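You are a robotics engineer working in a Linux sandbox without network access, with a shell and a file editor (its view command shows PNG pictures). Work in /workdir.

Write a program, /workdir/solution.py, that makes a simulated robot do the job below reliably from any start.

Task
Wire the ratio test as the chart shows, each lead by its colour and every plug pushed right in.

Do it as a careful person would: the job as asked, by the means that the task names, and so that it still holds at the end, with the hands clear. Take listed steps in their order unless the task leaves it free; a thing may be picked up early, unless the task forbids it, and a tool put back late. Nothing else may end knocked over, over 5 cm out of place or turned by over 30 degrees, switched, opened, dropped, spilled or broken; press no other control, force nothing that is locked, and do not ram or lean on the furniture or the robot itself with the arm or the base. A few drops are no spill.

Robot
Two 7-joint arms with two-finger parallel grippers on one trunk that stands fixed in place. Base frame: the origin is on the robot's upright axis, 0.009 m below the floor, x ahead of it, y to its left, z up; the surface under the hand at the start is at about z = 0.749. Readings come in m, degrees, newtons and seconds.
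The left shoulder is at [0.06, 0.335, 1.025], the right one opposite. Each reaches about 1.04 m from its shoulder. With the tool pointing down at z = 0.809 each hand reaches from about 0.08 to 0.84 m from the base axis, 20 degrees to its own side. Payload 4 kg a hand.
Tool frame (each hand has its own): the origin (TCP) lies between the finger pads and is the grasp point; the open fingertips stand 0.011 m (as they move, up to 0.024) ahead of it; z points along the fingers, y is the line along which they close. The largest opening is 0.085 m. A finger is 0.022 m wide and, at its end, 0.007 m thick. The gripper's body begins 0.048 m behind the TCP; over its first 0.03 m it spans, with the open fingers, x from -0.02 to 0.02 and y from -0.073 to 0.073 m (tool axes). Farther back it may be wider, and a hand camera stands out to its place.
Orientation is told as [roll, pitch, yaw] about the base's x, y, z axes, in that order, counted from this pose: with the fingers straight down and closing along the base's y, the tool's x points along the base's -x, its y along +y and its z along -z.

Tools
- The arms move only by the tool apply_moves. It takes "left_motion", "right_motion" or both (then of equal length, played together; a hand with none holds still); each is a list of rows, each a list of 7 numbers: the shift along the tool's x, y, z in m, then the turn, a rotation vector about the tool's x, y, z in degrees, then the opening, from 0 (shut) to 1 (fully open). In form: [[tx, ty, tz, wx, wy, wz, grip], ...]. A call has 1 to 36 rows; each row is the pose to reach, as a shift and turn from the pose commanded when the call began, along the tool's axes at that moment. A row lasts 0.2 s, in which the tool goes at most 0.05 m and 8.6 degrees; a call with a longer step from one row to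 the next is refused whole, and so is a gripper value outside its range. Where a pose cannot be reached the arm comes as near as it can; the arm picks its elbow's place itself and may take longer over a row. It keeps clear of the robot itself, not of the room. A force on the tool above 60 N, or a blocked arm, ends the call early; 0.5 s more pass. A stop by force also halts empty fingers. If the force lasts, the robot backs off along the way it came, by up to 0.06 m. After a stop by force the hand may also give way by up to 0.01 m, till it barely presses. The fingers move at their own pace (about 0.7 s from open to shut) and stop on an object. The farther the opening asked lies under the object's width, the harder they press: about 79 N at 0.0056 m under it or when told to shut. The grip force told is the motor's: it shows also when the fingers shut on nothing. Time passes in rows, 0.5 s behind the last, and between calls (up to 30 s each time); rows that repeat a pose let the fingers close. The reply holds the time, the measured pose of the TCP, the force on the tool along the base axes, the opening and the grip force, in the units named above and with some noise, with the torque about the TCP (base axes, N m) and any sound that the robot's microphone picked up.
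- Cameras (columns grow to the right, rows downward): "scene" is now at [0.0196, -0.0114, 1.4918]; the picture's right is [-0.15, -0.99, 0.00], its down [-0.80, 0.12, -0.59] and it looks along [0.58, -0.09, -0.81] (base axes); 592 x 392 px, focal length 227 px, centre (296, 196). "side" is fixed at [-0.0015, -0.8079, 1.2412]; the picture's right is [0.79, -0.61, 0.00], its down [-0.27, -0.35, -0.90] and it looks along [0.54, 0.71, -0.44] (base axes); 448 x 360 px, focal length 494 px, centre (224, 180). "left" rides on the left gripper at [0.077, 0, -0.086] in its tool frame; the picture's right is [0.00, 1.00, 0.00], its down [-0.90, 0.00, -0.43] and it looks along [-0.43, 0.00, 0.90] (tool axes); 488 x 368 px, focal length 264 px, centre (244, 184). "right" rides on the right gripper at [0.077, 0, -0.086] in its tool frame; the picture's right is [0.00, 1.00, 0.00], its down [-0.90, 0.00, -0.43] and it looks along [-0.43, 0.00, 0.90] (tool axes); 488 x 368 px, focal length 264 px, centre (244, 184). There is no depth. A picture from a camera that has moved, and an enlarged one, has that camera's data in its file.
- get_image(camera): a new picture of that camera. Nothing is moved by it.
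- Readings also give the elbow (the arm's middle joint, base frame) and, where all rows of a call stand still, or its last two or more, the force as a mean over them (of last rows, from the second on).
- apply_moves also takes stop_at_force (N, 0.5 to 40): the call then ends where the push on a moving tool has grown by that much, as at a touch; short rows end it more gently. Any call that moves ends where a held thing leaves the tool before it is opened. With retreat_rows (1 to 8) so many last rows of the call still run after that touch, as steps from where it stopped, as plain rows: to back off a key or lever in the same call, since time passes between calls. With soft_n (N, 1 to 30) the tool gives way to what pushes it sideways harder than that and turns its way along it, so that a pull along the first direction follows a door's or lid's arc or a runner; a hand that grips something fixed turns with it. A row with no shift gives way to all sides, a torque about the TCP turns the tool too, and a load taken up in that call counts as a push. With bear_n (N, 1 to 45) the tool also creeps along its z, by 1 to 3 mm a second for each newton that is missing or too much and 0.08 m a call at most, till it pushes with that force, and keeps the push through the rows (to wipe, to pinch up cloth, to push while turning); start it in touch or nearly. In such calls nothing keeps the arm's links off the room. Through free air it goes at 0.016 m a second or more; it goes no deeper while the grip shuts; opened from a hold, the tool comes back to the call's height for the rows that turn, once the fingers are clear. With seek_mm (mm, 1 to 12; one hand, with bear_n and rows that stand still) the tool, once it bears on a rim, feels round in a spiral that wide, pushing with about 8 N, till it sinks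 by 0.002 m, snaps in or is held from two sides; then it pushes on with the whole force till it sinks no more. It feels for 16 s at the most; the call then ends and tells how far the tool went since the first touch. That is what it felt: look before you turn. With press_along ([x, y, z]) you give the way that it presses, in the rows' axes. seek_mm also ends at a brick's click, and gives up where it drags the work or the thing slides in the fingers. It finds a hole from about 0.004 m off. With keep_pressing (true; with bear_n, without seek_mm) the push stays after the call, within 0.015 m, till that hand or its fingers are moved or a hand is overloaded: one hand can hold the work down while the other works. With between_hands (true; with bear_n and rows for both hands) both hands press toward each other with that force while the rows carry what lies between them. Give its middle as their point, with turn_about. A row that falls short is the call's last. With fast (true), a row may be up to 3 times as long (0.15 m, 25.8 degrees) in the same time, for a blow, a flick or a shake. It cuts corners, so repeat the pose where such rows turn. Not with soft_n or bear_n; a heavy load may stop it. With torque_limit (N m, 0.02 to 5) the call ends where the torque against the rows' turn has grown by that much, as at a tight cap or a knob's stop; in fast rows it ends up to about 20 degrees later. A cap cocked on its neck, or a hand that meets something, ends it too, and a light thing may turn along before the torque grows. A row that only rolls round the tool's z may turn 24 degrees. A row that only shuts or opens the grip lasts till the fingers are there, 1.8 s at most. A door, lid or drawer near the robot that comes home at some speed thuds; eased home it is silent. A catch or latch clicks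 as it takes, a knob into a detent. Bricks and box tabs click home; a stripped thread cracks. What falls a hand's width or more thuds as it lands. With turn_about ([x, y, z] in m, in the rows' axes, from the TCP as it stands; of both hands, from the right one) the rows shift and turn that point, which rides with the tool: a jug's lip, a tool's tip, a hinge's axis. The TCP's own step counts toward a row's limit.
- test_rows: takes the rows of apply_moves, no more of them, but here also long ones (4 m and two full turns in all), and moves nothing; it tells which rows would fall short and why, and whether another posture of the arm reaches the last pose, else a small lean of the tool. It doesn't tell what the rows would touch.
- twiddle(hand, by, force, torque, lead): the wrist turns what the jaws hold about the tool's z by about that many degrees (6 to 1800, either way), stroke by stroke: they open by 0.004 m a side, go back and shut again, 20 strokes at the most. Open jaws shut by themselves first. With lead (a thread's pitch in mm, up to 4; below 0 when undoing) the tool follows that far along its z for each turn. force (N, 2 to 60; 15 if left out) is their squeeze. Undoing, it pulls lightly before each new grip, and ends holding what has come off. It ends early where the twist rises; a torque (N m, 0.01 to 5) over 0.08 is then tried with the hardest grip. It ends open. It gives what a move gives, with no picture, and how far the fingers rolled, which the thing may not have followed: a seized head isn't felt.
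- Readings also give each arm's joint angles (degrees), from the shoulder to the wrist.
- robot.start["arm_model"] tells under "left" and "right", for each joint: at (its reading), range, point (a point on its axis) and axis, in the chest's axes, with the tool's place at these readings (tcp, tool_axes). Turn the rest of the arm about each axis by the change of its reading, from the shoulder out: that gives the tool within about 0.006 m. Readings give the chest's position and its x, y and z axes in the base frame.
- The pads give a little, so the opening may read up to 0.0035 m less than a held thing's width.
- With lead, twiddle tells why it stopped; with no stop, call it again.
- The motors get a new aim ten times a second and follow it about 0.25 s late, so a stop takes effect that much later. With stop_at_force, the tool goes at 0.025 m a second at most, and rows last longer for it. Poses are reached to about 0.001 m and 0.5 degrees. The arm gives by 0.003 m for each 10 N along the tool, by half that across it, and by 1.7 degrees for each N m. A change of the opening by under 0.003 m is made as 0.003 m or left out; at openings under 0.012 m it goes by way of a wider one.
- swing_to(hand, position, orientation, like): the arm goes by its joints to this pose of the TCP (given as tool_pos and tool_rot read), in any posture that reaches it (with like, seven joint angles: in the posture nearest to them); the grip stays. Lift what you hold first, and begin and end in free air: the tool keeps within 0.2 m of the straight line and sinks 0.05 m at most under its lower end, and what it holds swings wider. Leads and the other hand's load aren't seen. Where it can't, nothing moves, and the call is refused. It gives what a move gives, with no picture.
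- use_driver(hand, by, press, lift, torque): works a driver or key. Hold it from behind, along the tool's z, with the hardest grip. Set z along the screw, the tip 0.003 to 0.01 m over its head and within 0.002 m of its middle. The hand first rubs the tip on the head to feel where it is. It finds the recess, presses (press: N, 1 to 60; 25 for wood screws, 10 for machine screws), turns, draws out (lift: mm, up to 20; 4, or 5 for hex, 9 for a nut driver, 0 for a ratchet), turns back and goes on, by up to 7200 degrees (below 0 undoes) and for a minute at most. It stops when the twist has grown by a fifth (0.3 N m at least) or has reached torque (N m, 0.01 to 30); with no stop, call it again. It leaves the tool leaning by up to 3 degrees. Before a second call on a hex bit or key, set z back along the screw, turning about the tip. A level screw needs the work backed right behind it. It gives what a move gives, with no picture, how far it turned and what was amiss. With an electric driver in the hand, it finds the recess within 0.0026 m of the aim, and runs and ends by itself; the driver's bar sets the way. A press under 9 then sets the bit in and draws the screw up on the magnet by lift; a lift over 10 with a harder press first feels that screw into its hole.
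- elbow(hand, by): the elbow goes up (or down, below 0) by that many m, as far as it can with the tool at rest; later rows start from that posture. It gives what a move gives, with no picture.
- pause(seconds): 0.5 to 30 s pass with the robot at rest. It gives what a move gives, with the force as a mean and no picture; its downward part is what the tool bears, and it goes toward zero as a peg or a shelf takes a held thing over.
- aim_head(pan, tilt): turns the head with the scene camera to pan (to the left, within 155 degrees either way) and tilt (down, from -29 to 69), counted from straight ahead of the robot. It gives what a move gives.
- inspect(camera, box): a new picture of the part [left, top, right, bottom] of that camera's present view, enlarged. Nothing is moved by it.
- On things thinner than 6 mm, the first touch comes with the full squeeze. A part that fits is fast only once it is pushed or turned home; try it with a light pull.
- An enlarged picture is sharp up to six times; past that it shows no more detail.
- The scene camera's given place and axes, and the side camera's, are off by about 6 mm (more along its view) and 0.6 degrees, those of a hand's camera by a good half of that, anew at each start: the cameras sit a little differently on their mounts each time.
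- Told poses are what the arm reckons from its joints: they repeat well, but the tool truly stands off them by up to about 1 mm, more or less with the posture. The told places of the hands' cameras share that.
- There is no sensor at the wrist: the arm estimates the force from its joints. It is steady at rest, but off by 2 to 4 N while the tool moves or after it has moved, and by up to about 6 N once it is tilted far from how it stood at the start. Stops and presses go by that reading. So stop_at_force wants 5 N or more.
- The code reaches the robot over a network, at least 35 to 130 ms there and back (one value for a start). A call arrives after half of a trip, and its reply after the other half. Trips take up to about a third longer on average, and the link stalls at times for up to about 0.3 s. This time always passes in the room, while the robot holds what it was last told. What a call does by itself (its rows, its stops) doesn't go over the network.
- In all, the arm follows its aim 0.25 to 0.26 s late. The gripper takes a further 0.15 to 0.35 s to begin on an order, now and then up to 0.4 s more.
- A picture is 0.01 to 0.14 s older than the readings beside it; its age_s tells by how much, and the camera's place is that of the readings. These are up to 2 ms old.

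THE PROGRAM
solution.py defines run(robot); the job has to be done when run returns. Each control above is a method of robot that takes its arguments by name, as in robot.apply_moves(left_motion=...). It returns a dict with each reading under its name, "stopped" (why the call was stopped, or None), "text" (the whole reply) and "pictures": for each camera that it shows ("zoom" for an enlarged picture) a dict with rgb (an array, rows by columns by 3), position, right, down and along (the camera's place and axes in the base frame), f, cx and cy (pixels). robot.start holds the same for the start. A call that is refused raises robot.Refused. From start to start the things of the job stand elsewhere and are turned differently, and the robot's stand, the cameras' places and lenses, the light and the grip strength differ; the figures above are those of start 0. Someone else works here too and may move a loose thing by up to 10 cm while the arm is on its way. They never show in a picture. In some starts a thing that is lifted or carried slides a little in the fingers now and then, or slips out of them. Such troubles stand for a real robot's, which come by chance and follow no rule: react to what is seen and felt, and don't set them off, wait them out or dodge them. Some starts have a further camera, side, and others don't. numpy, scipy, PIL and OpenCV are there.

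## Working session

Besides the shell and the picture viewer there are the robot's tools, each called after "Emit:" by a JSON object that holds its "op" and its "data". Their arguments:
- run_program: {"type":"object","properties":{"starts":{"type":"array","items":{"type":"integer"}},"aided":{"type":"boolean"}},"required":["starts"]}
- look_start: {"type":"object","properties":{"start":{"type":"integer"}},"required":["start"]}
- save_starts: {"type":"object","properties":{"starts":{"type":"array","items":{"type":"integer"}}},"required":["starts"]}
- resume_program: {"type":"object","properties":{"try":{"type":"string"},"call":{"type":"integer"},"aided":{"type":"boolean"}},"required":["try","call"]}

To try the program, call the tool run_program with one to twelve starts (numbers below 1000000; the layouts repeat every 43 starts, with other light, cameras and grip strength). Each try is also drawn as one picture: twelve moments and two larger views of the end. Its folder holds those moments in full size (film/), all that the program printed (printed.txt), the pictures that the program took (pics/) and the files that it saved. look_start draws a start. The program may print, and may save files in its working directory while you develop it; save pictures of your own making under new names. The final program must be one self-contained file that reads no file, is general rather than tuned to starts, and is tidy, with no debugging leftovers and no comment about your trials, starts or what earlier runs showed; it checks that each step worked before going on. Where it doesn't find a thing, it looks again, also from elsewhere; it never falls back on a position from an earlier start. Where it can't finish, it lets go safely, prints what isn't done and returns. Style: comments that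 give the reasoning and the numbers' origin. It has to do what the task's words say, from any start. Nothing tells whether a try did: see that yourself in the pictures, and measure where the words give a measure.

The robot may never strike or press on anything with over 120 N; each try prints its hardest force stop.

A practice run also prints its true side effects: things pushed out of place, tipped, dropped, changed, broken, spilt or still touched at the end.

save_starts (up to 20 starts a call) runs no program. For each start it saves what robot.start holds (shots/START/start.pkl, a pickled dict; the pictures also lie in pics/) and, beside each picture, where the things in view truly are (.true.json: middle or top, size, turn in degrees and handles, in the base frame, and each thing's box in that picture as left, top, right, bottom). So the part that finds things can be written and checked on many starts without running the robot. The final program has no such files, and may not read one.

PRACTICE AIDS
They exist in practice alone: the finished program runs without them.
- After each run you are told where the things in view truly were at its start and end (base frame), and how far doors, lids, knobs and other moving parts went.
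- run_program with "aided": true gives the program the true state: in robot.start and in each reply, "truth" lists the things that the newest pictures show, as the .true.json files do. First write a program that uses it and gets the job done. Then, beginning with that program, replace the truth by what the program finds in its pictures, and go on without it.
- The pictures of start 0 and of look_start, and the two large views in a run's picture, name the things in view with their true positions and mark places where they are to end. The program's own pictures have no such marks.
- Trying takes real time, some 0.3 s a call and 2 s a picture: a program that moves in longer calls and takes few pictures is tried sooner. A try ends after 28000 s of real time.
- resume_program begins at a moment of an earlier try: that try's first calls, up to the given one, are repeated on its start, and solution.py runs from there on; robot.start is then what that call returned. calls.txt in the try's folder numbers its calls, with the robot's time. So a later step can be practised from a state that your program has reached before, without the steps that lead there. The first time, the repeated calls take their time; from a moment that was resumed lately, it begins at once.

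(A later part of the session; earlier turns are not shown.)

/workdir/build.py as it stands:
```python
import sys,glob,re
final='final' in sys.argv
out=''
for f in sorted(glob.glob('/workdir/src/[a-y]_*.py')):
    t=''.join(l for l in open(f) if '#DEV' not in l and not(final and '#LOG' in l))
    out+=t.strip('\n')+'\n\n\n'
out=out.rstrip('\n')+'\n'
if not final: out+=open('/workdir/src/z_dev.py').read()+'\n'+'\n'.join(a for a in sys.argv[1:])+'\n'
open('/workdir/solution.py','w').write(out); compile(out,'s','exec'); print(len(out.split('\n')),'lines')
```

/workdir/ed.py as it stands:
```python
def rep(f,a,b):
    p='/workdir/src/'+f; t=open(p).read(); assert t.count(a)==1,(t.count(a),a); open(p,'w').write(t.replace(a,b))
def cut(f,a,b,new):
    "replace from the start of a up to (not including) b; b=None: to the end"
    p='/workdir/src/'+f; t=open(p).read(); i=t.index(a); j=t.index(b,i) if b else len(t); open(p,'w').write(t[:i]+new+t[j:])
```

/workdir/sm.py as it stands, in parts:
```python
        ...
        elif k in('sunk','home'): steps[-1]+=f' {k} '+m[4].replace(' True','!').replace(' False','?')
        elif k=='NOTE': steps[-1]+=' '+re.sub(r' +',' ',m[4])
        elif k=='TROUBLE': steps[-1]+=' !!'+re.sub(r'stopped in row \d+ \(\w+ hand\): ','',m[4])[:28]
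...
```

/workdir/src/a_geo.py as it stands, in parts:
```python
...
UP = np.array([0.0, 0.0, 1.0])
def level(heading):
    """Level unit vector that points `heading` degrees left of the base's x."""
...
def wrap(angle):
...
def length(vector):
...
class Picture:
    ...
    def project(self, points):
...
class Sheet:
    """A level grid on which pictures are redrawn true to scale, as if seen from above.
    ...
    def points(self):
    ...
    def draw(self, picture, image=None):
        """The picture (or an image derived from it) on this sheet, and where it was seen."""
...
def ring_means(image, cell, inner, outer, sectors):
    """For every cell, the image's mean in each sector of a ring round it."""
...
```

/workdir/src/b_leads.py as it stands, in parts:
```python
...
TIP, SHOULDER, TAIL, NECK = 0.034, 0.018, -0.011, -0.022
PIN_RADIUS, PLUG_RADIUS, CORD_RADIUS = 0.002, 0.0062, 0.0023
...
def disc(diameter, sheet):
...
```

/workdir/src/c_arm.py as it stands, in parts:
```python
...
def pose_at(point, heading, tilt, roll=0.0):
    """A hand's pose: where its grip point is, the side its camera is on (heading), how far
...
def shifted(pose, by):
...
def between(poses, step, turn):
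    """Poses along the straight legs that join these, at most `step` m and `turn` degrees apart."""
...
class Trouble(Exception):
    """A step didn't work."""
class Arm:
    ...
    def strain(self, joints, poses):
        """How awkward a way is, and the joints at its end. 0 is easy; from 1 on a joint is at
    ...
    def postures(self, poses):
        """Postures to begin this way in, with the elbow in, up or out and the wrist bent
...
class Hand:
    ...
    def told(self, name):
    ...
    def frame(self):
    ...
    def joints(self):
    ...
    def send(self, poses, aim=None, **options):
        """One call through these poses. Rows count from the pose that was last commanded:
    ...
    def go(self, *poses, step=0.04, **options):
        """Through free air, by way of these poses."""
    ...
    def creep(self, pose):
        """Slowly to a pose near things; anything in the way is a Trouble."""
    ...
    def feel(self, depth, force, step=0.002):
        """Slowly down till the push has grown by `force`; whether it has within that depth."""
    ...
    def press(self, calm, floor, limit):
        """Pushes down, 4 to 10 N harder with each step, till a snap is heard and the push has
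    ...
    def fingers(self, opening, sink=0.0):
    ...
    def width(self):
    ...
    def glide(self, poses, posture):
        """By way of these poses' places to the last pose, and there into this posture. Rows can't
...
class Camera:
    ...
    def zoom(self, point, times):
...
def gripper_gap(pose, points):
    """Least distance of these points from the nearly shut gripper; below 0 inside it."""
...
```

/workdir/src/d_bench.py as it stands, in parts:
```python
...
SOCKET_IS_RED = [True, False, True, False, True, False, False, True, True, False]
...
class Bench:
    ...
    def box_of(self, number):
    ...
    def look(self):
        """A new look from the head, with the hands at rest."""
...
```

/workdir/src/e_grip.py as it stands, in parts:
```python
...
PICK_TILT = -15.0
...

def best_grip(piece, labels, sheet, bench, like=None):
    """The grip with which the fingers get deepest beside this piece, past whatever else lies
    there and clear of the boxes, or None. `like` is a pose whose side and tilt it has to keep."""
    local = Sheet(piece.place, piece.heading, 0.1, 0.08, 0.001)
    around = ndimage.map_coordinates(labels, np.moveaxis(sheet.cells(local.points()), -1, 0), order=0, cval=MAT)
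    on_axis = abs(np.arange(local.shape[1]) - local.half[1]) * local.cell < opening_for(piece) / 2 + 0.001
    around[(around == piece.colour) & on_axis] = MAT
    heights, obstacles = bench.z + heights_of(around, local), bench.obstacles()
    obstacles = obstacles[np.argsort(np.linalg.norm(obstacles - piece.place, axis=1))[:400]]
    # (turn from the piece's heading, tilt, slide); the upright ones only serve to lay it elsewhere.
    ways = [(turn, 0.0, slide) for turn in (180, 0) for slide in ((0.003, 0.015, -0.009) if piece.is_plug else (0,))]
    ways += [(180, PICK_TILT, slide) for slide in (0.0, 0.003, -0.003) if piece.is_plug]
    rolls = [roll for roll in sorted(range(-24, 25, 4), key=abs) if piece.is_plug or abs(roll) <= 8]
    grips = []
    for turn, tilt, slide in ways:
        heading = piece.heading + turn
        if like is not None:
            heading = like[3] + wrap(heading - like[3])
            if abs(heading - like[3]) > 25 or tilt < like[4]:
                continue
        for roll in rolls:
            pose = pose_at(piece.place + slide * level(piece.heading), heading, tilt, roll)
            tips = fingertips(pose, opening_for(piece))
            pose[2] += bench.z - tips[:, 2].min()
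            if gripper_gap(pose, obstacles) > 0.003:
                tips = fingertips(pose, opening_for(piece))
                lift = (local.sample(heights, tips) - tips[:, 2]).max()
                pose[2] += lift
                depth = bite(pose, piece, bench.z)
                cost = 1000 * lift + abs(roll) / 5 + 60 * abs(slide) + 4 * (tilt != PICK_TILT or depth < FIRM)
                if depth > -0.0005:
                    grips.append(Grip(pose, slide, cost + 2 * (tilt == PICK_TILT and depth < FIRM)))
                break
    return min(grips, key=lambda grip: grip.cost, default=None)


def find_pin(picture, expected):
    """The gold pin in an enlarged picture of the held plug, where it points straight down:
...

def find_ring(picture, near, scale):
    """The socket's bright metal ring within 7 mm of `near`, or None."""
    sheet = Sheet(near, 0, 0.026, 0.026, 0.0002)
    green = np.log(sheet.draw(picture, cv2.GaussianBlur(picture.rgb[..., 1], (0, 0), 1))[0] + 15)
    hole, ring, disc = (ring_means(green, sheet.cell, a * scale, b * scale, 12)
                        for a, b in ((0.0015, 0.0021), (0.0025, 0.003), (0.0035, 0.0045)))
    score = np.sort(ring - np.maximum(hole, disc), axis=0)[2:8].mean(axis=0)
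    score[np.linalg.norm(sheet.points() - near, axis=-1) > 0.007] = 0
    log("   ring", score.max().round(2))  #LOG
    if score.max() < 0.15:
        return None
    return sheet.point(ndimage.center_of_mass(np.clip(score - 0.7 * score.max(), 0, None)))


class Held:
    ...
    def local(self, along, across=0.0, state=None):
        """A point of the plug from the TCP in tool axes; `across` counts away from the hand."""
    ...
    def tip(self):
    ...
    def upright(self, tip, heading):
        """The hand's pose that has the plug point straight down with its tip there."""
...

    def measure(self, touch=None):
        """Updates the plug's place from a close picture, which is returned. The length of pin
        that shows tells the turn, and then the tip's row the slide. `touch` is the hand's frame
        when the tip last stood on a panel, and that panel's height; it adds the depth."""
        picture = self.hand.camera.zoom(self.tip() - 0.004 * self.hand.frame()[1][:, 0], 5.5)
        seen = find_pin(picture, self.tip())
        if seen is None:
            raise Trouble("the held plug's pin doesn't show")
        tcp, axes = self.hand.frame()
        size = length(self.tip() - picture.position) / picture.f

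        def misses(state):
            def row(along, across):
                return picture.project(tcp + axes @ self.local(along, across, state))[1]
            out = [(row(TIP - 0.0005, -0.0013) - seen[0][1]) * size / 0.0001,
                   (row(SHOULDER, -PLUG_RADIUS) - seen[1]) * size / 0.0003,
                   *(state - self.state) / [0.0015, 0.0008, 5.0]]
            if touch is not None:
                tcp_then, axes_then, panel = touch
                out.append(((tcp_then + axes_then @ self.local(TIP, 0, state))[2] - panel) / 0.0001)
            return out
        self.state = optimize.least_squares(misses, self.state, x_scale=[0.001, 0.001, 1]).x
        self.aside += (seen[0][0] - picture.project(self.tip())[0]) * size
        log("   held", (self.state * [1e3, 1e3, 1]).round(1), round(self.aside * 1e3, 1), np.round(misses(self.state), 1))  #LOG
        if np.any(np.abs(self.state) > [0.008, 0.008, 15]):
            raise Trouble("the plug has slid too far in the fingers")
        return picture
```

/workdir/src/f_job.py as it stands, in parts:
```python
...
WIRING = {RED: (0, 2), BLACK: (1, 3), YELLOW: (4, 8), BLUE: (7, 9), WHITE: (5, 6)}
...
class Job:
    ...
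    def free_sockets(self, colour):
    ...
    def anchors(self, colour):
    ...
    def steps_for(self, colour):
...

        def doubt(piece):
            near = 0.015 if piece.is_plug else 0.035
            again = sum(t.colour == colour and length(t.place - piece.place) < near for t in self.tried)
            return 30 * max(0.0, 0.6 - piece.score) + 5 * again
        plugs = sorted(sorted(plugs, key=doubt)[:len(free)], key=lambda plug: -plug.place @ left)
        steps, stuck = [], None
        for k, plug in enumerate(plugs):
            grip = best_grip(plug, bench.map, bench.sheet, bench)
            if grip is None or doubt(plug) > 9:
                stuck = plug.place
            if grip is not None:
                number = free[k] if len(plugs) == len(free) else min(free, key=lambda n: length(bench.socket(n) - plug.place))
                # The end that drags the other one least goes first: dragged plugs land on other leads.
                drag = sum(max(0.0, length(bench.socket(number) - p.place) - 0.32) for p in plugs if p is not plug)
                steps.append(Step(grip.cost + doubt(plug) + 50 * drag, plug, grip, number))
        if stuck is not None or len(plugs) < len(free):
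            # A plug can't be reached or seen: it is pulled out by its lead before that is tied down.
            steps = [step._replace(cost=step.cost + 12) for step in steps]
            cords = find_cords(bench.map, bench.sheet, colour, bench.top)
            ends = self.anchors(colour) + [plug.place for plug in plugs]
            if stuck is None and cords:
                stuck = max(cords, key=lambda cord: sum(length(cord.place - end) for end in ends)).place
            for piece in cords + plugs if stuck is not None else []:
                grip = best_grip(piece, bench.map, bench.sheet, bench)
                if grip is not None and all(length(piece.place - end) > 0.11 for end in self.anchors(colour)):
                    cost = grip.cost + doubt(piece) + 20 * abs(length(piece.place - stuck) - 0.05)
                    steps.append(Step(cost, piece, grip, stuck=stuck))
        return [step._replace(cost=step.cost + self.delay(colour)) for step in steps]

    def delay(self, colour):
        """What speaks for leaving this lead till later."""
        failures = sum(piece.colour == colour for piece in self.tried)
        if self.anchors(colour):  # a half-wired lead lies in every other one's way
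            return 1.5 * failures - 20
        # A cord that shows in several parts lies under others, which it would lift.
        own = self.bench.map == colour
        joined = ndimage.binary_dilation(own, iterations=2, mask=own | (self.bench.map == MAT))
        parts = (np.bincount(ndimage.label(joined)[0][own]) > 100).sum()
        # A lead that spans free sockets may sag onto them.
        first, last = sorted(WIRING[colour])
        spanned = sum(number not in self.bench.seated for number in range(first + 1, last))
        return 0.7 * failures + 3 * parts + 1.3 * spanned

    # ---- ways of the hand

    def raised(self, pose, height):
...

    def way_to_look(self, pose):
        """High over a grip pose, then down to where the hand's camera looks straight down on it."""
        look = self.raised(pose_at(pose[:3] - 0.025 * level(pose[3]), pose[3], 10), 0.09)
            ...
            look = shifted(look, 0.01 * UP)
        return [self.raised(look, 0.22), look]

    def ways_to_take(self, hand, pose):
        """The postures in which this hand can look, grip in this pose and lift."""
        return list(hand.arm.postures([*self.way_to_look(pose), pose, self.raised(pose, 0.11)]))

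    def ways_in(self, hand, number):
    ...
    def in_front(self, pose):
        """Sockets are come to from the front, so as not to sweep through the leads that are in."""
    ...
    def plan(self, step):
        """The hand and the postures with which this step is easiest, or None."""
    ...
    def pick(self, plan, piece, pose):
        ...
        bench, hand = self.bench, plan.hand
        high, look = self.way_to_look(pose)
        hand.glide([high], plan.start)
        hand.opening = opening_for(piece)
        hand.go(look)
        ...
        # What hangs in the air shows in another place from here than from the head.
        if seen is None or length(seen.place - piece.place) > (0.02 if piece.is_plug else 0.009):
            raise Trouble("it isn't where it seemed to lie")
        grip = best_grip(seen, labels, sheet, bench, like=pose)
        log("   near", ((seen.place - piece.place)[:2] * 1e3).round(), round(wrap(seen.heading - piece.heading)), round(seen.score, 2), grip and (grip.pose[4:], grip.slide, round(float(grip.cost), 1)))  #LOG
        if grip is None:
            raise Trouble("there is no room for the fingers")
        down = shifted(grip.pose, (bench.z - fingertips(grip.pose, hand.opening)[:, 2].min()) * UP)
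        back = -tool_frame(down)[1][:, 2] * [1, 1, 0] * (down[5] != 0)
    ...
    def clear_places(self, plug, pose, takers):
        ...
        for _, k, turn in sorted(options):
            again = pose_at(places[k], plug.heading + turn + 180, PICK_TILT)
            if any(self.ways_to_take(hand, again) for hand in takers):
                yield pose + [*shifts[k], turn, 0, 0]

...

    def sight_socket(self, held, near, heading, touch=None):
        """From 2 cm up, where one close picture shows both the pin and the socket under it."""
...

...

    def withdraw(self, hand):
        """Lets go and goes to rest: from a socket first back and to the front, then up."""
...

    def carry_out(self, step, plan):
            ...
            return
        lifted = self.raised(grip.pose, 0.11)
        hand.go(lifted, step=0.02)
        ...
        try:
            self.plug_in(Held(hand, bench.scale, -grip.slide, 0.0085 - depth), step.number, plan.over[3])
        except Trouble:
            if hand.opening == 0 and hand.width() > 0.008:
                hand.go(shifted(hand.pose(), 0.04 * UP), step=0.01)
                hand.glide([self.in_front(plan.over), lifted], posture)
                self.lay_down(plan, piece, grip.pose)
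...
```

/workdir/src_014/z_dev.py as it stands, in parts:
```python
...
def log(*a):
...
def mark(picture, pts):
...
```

```bash
cd /workdir; sed -i "s/        elif k=='NOTE'/        elif k=='NOTE' and m[4].startswith('at '): steps[-1]+=' @'+m[4][3:]\n        elif k=='NOTE'/" sm.py; python3 sm.py 5:0:16 1:0:18 2 4
```

```text
== 015_start5 25
0 56|23 red 2 7.3 r [0.38 -0.33 85 -15 0] 11 1.2 n[1 0] 1 0.86 t-0.3/128 h[0,2,-2] @0.1 h[0,2,-2] sunk 4.8 home 17.4!
1 98|30 red 0 -11.2 l [0.42 0.1 266.67 0 0] 10 1.1 n[-0 -0] 0 0.85 t-0.1/116 lay [-0.04 0.01 0. ] !!the held thing left the tool
2 119|35 red 0 -9.7 l [0.4 0.1 279.67 0 0] 10 1.1 n[1 0] 1 0.88 t3.3/12 lay [-0.02 0. 0. ]
3 142|40 red 0 -17.0 l [0.39 0.09 282.67 -15 0] 10 1.2 n[1 0] -1 0.87 t-0.4/12 h[0,2,2] lay [-0.02 0. 0. ] !!the socket doesn't show
4 179|46 red 0 -15.5 l [0.36 0.11 294.67 -15 0] 10 1.3 n[-11 0] -34 0.77 None !!there is no room for the fin
5 194|51 red 0 -9.0 l [0.36 0.11 294.67 -15 0] 10 1.3 n[-11 0] -34 0.76 None !!there is no room for the fin
6 209|56 red None -6.3 l [0.52 0.13 18.38 0 0] False 3.2 n[-4 4] -8 1.0 None !!there is no room for the fin
7 223|61 red None 0.0 l [0.36 0.11 294.67 -15 0] False 3.3 n[-10 -0] -33 0.77 None !!there is no room for the fin
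8 237|66 red None 1.7 l [0.52 0.13 18.38 0 0] False 3.2 n[-4 4] -8 1.0 None !!there is no room for the fin
9 251|71 red None 8.0 l [0.36 0.11 294.67 -15 0] False 3.3 n[-10 0] -34 0.78 None !!there is no room for the fin
10 265|76 red None 9.7 l [0.52 0.13 18.38 0 0] False 3.2 n[-4 4] -8 1.0 None !!there is no room for the fin
11 279|81 blue 7 10.3 l [0.45 0.24 222.67 -15 0] -33 1.2 n[-1 -1] 1 0.84 t-0.2/12 h[-1,2,-2] @1.3 h[0,3,-2] sunk 5.0 home 16.9!
12 325|88 blue 9 -15.1 r [0.44 -0.02 21.33 0 0] 39 1.6 n[-0 1] 1 0.83 t-0.0/124 lay [-0.03 -0.04 0. ]
13 348|93 blue 9 -18.5 r [0.42 -0.05 27.5 -15 0] 39 1.6 n[-1 0] 2 0.84 t-0.3/128 h[2,1,6] @-3.9 h[-2,-1,6] sunk 4.6 home 16.9!
14 390|100 white 5 6.0 l [0.5 0.17 263.17 -15 0] -21 0.9 n[0 -0] 1 0.86 t-0.1/128 h[-1,3,-2] @1.5 h[0,3,-2] sunk 5.1 home 17.0!
15 433|107 white 6 -20.0 r [0.47 -0.22 96.83 -15 0] -17 0.8 n[0 -0] 1 0.86 t-0.1/12 h[0,2,-2] @-0.9 h[-1,2,-2] sunk 5.2 home 16.6!
== 015_start1 24
0 56|23 red 2 4.3 r [0.34 -0.27 72.83 -15 0] 18 1.9 n[1 0] 0 0.8 t0.1/12 h[-1,2,-7] @1.1 h[0,3,-7] sunk 5.4 home 16.1!
1 97|30 red 0 -20.0 l [0.5 0.15 277.83 -15 0] -29 1.0 n[1 -0] 0 0.8 t0.5/12 h[0,3,-6] @-0.7 h[-1,2,-11] sunk -0.4 @1.7 h[0,3,-10] sunk 7.5 home 16.2!
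2 149|38 blue 7 7.3 l [0.48 0.26 247.67 -15 0] -32 1.3 n[-0 -1] 0 0.76 t0.5/12 h[0,3,-2] @0.1 h[0,3,-2] sunk 5.5 home 16.9!
3 192|45 blue 9 -20.0 r [0.44 -0.17 80.33 -15 0] -39 1.2 n[1 -0] 0 0.77 t0.4/12 h[1,2,-2] @0.9 h[2,3,-1] sunk 6.3 home 16.2!
4 234|52 black 3 9.8 r [0.44 -0.15 324.83 -15 4] 10 1.4 n[0 -1] -2 0.74 t-0.1/12 h[2,2,8] @-2.9 h[-1,1,8] sunk 10.3 home 16.7!
5 273|59 black 1 -9.7 l [0.51 0.05 291.5 0 4] -37 1.1 n[-1 0] -5 0.82 t2.1/128 lay [-0.05 -0.01 0. ]
6 296|64 black 1 -17.7 l [0.48 0.02 306.67 -15 4] -37 1.2 n[1 0] -1 0.8 t0.2/12 h[0,4,-6] @1.8 h[2,5,-6] sunk 7.0 home 18.7!
7 341|71 white 6 9.0 r [0.46 -0.23 76.5 -15 0] -8 1.0 n[1 -0] 2 0.78 t0.4/124 h[0,3,-2] @0.6 h[1,3,-1] sunk 6.0 home 17.1!
8 383|78 white 5 -13.5 l [0.54 0.16 272.5 0 8] -14 0.6 n[-2 -0] -8 0.77 t-0.4/12 lay [-0.04 -0.01 0. ]
9 405|83 white 5 -18.5 l [0.5 0.14 270.67 -15 0] -14 0.7 n[-0 0] 0 0.72 t0.7/12 h[0,3,-2] @-0.6 h[0,3,-2] sunk 6.1 home 17.1!
10 448|90 yellow 4 8.6 l [0.47 0.08 276 -15 0] -14 0.7 n[2 12] -8 0.8 t0.4/128 h[0,3,-3] @0.4 h[1,3,-3] sunk 6.9 home 18.6!
11 493|97 yellow 8 -19.8 r [0.47 -0.32 63.5 -15 0] -30 1.1 n[-3 -16] 6 0.74 t0.9/128 lay [-0.03 0.02 0. ] !!the held plug's pin doesn't 
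12 526|103 yellow 8 -16.9 r [0.45 -0.3 73.83 -15 0] -30 1.1 n[-8 -16] -10 0.74 t0.3/128 lay [-0.03 0.02 0. ] !!the held plug's pin doesn't 
13 559|109 yellow 8 -14.1 r [0.41 -0.3 59 -15 0] -30 1.1 n[1 1] 1 0.76 t0.3/128 lay [-0.02 0.02 0. ] !!the held plug's pin doesn't 
14 592|115 yellow 8 -14.2 r [0.39 -0.28 54.67 -15 0] -30 1.1 n[1 1] 3 0.78 t0.4/124 lay [ 0.02 -0.01 0. ] !!the held plug's pin doesn't 
15 625|121 yellow 8 -9.0 l [0.44 -0.16 239.17 -15 0] -38 1.2 !!it isn't where it seemed to 
16 641|126 yellow 8 3.0 l [0.53 -0.09 209.83 -15 20] -38 1.5 !!it isn't where it seemed to 
17 655|131 yellow 8 -0.8 r [0.47 -0.13 36 0 0] -30 1.0 !!it isn't where it seemed to 
== 015_start2 16
1 87|23 white 5 -15.8 l [0.58 0.03 310.17 0 0] -19 0.8 n[1 -0] 0 0.77 t-0.4/116 lay [-0.12 -0.08 0. ]
3 147|31 black 3 4.3 None [0.33 -0.27 73.83 -15 0] None None
4 147|31 red None 8.3 l [0.49 0.06 283.57 0 0] False 3.1 n[2 3] 2 1.0 t-0.7/028 lay [ 0.01 -0.09 0. ]
5 168|34 blue 7 4.5 l [0.47 0.12 256.33 -15 0] -39 1.1 n[0 -0] 0 0.9 t4.3/12 lay [ 0.02 -0.01 0. ]
13 472|72 black None -14.2 l [0.46 0.12 352.93 0 0] False 3.2 !!it isn't where it seemed to 
14 484|75 black None -11.4 l [0.55 0.1 338.69 0 0] False 3.1 n[-2 0] -6 1.0 t-0.6/012 lay [-0.04 -0.18 0. ]
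== 015_start4 18
1 114|32 white 5 -18.4 l [0.57 0.05 279.5 -15 8] -20 0.7 n[-0 0] -2 0.77 t3.6/12 lay [-0.02 0. 0. ]
4 221|51 blue None -16.0 r [0.48 -0.22 301.02 0 0] False 3.2 n[1 2] -2 1.0 t0.1/032 lay [0.04 0.16 0. ]
9 414|84 black None -15.4 l [0.44 0.14 351.81 0 0] False 3.2 !!it isn't where it seemed to 
10 428|89 black None -13.2 l [0.54 0.12 327.93 0 0] False 3.1 !!it isn't where it seemed to 
11 442|94 black None -10.9 l [0.57 0.11 356.72 0 0] False 3.2 n[-2 0] -5 1.0 t0.0/024 lay [-0.04 -0.18 0. ]
13 507|106 red None 9.7 l [0.55 -0.12 249.7 0 8] False 3.2 n[3 1] -2 1.0 None !!there is no room for the fin
14 523|111 red None 11.2 l [0.57 -0.01 263.15 0 0] False 3.2 n[4 2] 0 1.0 t-0.6/032 lay [-0.04 0.14 0. ]
15 546|116 red None 8.5 l [0.66 0.22 16.06 0 0] False 3.2 n[-2 -0] 0 1.0 t-0.4/032 lay [-0.1 0.02 0. ]
```

```bash
cd /workdir && python3 hv.py 3 5:30,42,46,47 1:99 2:72
```

```text
(no output)
```

View /workdir/v/a.png

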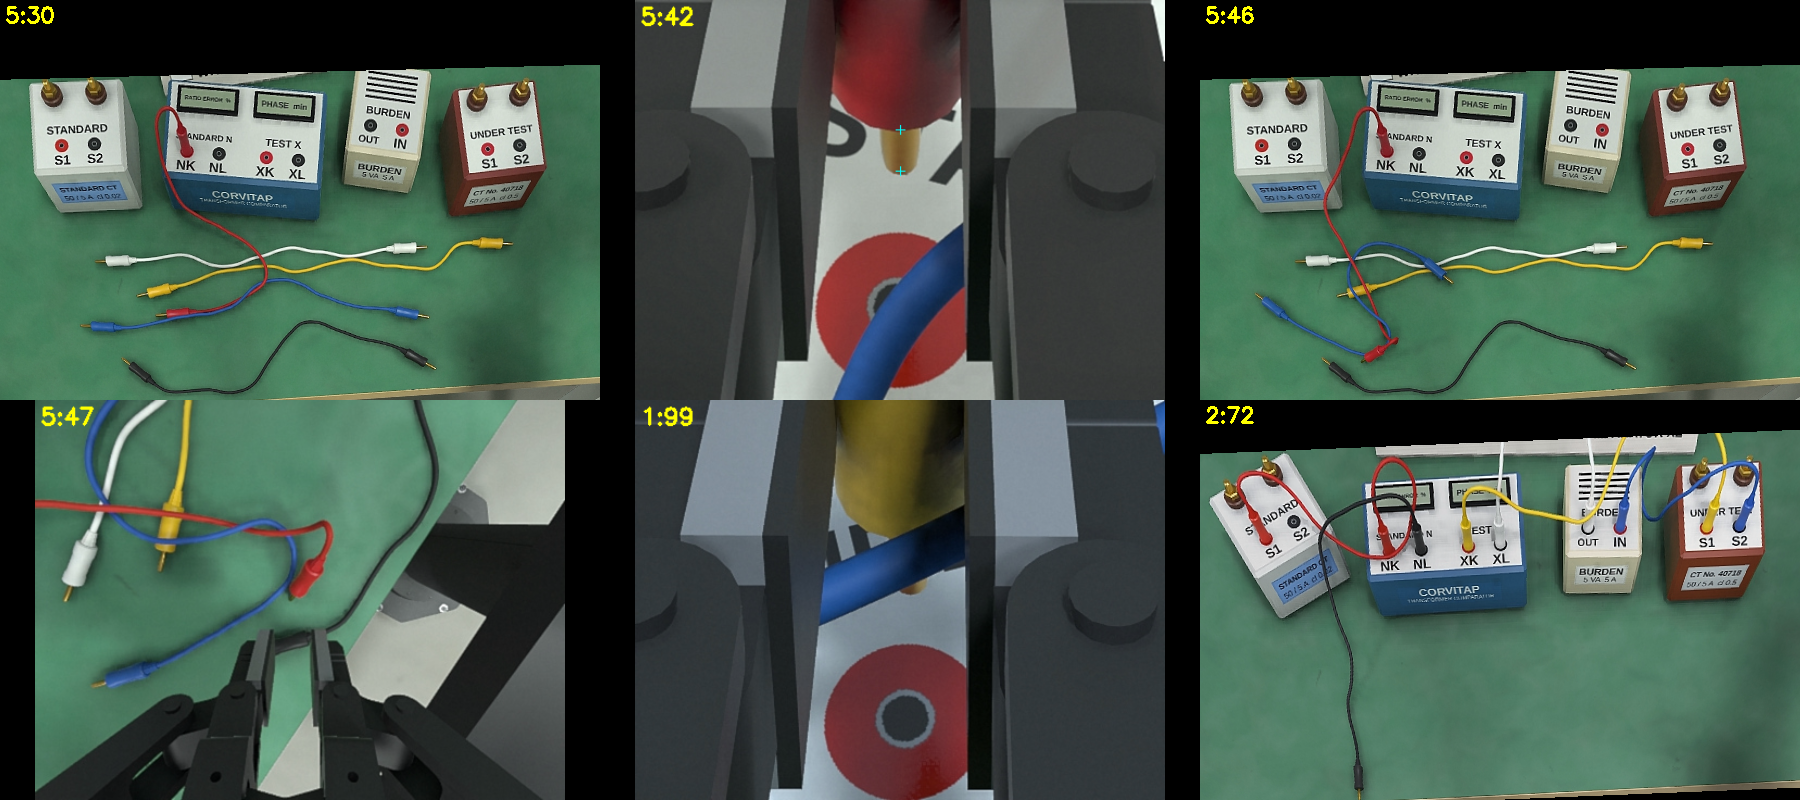

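```bash
cd /workdir && python3 - <<'E'
from ed import *
cut('e_grip.py','def best_grip','    local = Sheet','''def best_grip(piece, labels, sheet, bench, gap, in_reach):
    """The grip with which the fingers get deepest beside this piece, past whatever else lies
    there, `gap` clear of the boxes and `in_reach`; or None."""
''')
cut('e_grip.py','        heading = piece.heading + turn\n','            tips = fingertips','''        for roll in rolls:
            pose = pose_at(piece.place + slide * level(piece.heading), piece.heading + turn, tilt, roll)
''')
rep('e_grip.py','gripper_gap(pose, obstacles) > 0.003','gripper_gap(pose, obstacles) > gap')
rep('e_grip.py','''    return min(grips, key=lambda grip: grip.cost, default=None)''','''    return next((grip for grip in sorted(grips, key=lambda grip: grip.cost) if in_reach(grip.pose)), None)''')
cut('e_grip.py','    def measure(self, touch=None):',None,'''    def measure(self, picture, touch):
        """Updates the plug's place from a close picture; tells whether the pin shows in it. The
        length of pin that shows gives the turn, and then the tip's row the slide. `touch` is the
        hand's frame when the tip last stood on a panel, and that panel's height; it adds the depth."""
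        seen = find_pin(picture, self.tip())
        tcp, axes = self.hand.frame()
        size = length(self.tip() - picture.position) / picture.f

        def misses(state):
            def row(along, across):
                return picture.project(tcp + axes @ self.local(along, across, state))[1]
            out = list((state - self.state) / [0.0015, 0.0008, 5.0])
            if seen is not None:
                out += [(row(TIP - 0.0005, -0.0013) - seen[0][1]) * size / 0.0001,
                        (row(SHOULDER, -PLUG_RADIUS) - seen[1]) * size / 0.0003]
            if touch is not None:
                tcp_then, axes_then, panel = touch
                out.append(((tcp_then + axes_then @ self.local(TIP, 0, state))[2] - panel) / 0.0001)
            return out
        self.state = optimize.least_squares(misses, self.state, x_scale=[0.001, 0.001, 1]).x
        if seen is not None:
            self.aside += (seen[0][0] - picture.project(self.tip())[0]) * size
        log("   held", (self.state * [1e3, 1e3, 1]).round(1), round(self.aside * 1e3, 1), np.round(misses(self.state)[3:], 1))  #LOG
        if self.hand.width() < 0.008 or np.any(np.abs(self.state) > [0.009, 0.009, 22]):
            raise Trouble("the plug has slid too far in the fingers")
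        return seen is not None
''')
rep('f_job.py','''            grip = best_grip(plug, bench.map, bench.sheet, bench)
''','''            grip = best_grip(plug, bench.map, bench.sheet, bench, 0.005, self.in_reach)
''')
rep('f_job.py','''                grip = best_grip(piece, bench.map, bench.sheet, bench)
''','''                grip = best_grip(piece, bench.map, bench.sheet, bench, 0.005, self.in_reach)
''')
cut('f_job.py','    def delay','    # ---- ways of','''    def covered(self, colour):
        """How often this lead passes under loose ones, which it would lift: its cord shows in
        that many more parts than it has together with them."""
        labels = self.bench.map
        own = labels == colour
        others = np.isin(labels, [other for other in WIRING if other != colour and self.free_sockets(other)])
        joined = ndimage.binary_dilation(own, iterations=2, mask=~others)
        apart, together = ((np.bincount(ndimage.label(mask)[0][own], minlength=1) > 100).sum()
                           for mask in (joined, joined | others))
        return max(0, apart - together)

    def delay(self, colour):
        """What speaks for leaving this lead till later."""
        failures, covered = sum(piece.colour == colour for piece in self.tried), self.covered(colour)
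        log("    covered", colour, covered)  #LOG
        if self.anchors(colour) and not covered:  # a half-wired lead lies in every other one's way
            return 2 * failures - 20
        # A lead that spans free sockets may sag onto them.
        first, last = sorted(WIRING[colour])
        spanned = sum(number not in self.bench.seated for number in range(first + 1, last))
        return 0.7 * failures + 7 * min(covered, 1) + covered + 1.3 * spanned

''')
rep('f_job.py','''        """High over a grip pose, then down to where the hand's camera looks straight down on it."""''','''        """Where the hand's camera looks straight down on what this pose would grip."""''')
rep('f_job.py','def way_to_look','def look_pose')
rep('f_job.py','''        return [self.raised(look, 0.22), look]''','''        return look''')
rep('f_job.py','''        return list(hand.arm.postures([*self.way_to_look(pose), pose, self.raised(pose, 0.11)]))
''','''        return hand.arm.postures([self.look_pose(pose), pose, self.raised(pose, 0.05)])

    def in_reach(self, pose, hands=None):
        return any(any(self.ways_to_take(hand, pose)) for hand in hands or self.hands)
''')
rep('f_job.py','''            again = pose_at(places[k], plug.heading + turn + 180, PICK_TILT)
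            if any(self.ways_to_take(hand, again) for hand in takers):''','''            if self.in_reach(pose_at(places[k], plug.heading + turn + 180, PICK_TILT), takers):''')
rep('f_job.py','''        high, look = self.way_to_look(pose)
        hand.glide([high], plan.start)''','''        look = self.look_pose(pose)
        hand.glide([self.raised(look, 0.24), look], plan.start)''')
cut('f_job.py','        grip = best_grip(seen','        log("   near"','''
        def unwound(goal):
            return np.r_[goal[:3], look[3] + wrap(goal[3] - look[3]), goal[4:]]

        def in_reach(goal):
            return abs(wrap(goal[3] - look[3])) < 90 and hand.arm.strain(hand.joints(), [look, unwound(goal)])[0] < 1
        grip = best_grip(seen, labels, sheet, bench, 0.001, in_reach)
''')
rep('f_job.py','down = shifted(grip.pose, (bench.z','down = shifted(unwound(grip.pose), (bench.z')
rep('f_job.py','(0.02 if piece.is_plug else 0.009)','(0.025 if piece.is_plug else 0.009)')
cut('f_job.py','    def sight_socket','    def withdraw','''    def sight_socket(self, held, number, heading, touch=None):
        """From 2 cm up, where one close picture shows both the pin and the socket under it.
        Returns the socket's place, or None, and whether the pin shows."""
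        hand, socket = held.hand, self.bench.socket(number)
        hand.creep(held.upright(socket + 0.02 * UP + 0.004 * level(heading), heading))
        picture = hand.camera.zoom(held.tip() - 0.004 * hand.frame()[1][:, 0], 5.5)
        shows = held.measure(picture, touch)
        ring = find_ring(picture, socket, self.bench.scale, SOCKET_IS_RED[number])
        if ring is not None: mark(picture, [picture.project(ring)]); log("   ring off", ((ring - socket) * 1e3).round(1))  #LOG
        if ring is None or not shows: log("   NOTE", "-ring" * (ring is None) + "-pin" * (not shows))  #LOG
        return ring, shows

    def touch_panel(self, held, place, heading):
        """Sets the pin's tip down on the panel there, and lifts it again."""
        hand = held.hand
        hand.creep(held.upright(place + 0.009 * UP, heading))
        if not hand.feel(0.024, 5):
            raise Trouble("the pin didn't find the panel")
        log("   NOTE at", round((held.tip()[2] - place[2]) * 1e3, 1))  #LOG
        touch = (*hand.frame(), place[2])
        hand.go(shifted(hand.pose(), 0.008 * UP))
        return touch

    def sweep(self, held, number, heading, way):
        """Draws the pin low over the socket, `way` degrees from straight back, to push a cord
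        off it: from and to as far as the arm and the plugs that are in allow."""
        hand, socket, obstacles = held.hand, self.bench.socket(number), self.bench.obstacles()

        def end(turn):
            # Toward the back the panel is flat for 3 cm; toward the front there is free air.
            for reach in np.linspace(0.09 if abs(wrap(turn)) > 100 else 0.028, 0, 7):
                place = socket + reach * level(self.bench.box_of(number).heading + turn)
                pose = held.upright(place + 0.002 * UP, heading)
                if gripper_gap(pose, obstacles) > 0.001 and hand.arm.strain(hand.joints(), [hand.pose(), pose])[0] < 0.95:
                    break
            return pose
        first, last = end(way + 180), end(way)
        log("   NOTE sweep", way)  #LOG
        hand.go(shifted(hand.pose(), 0.03 * UP), shifted(first, 0.045 * UP), shifted(first, 0.015 * UP), step=0.015)
        hand.send(list(between([hand.pose(), first, last], 0.005, 8)), stop_at_force=6)
        hand.go(shifted(hand.pose(), 0.035 * UP), step=0.01)

    def start_pin(self, held, ring, heading):
        """Brings the pin into the socket's mouth. Returns the force reading in free air just
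        over it, or None if the pin stood on something instead."""
        hand, over = held.hand, ring + 0.003 * UP
        for _ in range(4):
            if length(held.tip() - over) > 0.002 or length((held.tip() - over)[:2]) > 0.0004:
                hand.go(held.upright(over, heading), step=0.005)
        calm = hand.told("ft_force")
        hand.feel(0.016, 7, step=0.0015)
        log("   sunk", round((ring[2] - held.tip()[2]) * 1e3, 1))  #LOG
        if ring[2] - held.tip()[2] > 0.0025:
            return calm
        hand.go(shifted(hand.pose(), 0.008 * UP))
        return None

    def push_home(self, held, ring, heading, calm):
        """Pushes the started plug in till it snaps; if it won't, draws it out again."""
        hand = held.hand
        for again in (False, True):
            if again:  # The plug stands in the socket by itself: take it anew, deeper between the pads.
                hand.fingers(0.02)
                hand.creep(pose_at(ring + 0.005 * level(heading) + 0.024 * UP, heading, 90 + PICK_TILT))
                held.state = np.array([0.0, -0.005, 0.0])
                if hand.fingers(0.0) < 0.008:
                    raise Trouble("the plug fell out of its socket")
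            # Under this height the fingers would be on the panel; 45 N is over the stiffest fit's 36.
            hand.press(calm, ring[2] + 0.013, 45)
            log("   home", round((ring[2] - held.tip()[2]) * 1e3, 1), hand.snapped)  #LOG
            if hand.snapped:
                return True
        hand.go(shifted(hand.pose(), 0.04 * UP), step=0.004)
        return False

    def plug_in(self, held, number, heading):
        """The camera tells the tip's line of sight but hardly how far along it the tip is, so
        the tip first touches the panel beside the socket's disc. After that, one picture gives
        the step from tip to socket, whatever the camera's errors. Whatever goes wrong here is
        most likely a cord in the way, so the socket is swept between tries."""
        held.hand.snapped = False
        for way, side in ((None, 0), (0, 180), (180, 0), (30, 180), (150, 30), (-150, -30)):
            if way is not None:
                self.sweep(held, number, heading, way)
            first, showed = self.sight_socket(held, number, heading)
            touch = self.touch_panel(held, self.bench.socket(number) + 0.012 * level(heading + side), heading)
            ring, shows = self.sight_socket(held, number, heading, touch)
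            ring = first if ring is None else ring
            if ring is not None and (shows or showed or way not in (None, 0)):
                calm = self.start_pin(held, ring, heading)
                if calm is not None and self.push_home(held, ring, heading, calm):
                    return
        raise Trouble("the plug doesn't go into its socket")

''')
rep('e_grip.py','''def find_ring(picture, near, scale):
    """The socket's bright metal ring within 7 mm of `near`, or None."""
    sheet = Sheet(near, 0, 0.026, 0.026, 0.0002)
    green = np.log(sheet.draw(picture, cv2.GaussianBlur(picture.rgb[..., 1], (0, 0), 1))[0] + 15)
''','''def find_ring(picture, near, scale, is_red):
    """The bright metal ring of a red or a black socket within 7 mm of `near`, or None."""
    sheet = Sheet(near, 0, 0.026, 0.026, 0.0002)
    red, green, _ = cv2.split(np.log(sheet.draw(picture, cv2.GaussianBlur(picture.rgb, (0, 0), 1))[0] + 15))
    redness = np.median(ring_means(red - green, sheet.cell, 0.004, 0.006, 12), axis=0)
''')
rep('e_grip.py','''    score[np.linalg.norm(sheet.points() - near, axis=-1) > 0.007] = 0''','''    score[(np.linalg.norm(sheet.points() - near, axis=-1) > 0.007) | ((redness > 0.35) != is_red)] = 0''')
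rep('e_grip.py','''    hole, ring, disc = (''','''    hole, ring, rim = (''')
rep('e_grip.py','''                        for a, b in ((0.0015''','''                       for a, b in ((0.0015''')
rep('e_grip.py','np.maximum(hole, disc)','np.maximum(hole, rim)')
cut('f_job.py','        lifted = self.raised','        try:\n            self.plug_in','''        lifted, high = self.raised(grip.pose, 0.05), self.raised(grip.pose, 0.11)
        hand.go(lifted, step=0.02)
        posture = hand.joints()
        hand.glide([high, self.in_front(plan.over), plan.over], plan.posture)
''')
rep('f_job.py','hand.glide([self.in_front(plan.over), lifted], posture)','hand.glide([self.in_front(plan.over), high, lifted], posture)')
E
python3 build.py; grep -h swing runs/015_*/log.txt | grep -o "off [0-9.]*" | sort -k2 -n | uniq -c | tail -4
```

```text
1458 lines
      2 off 13.0
      4 off 14.0
      2 off 17.0
      1 off 22.0
```

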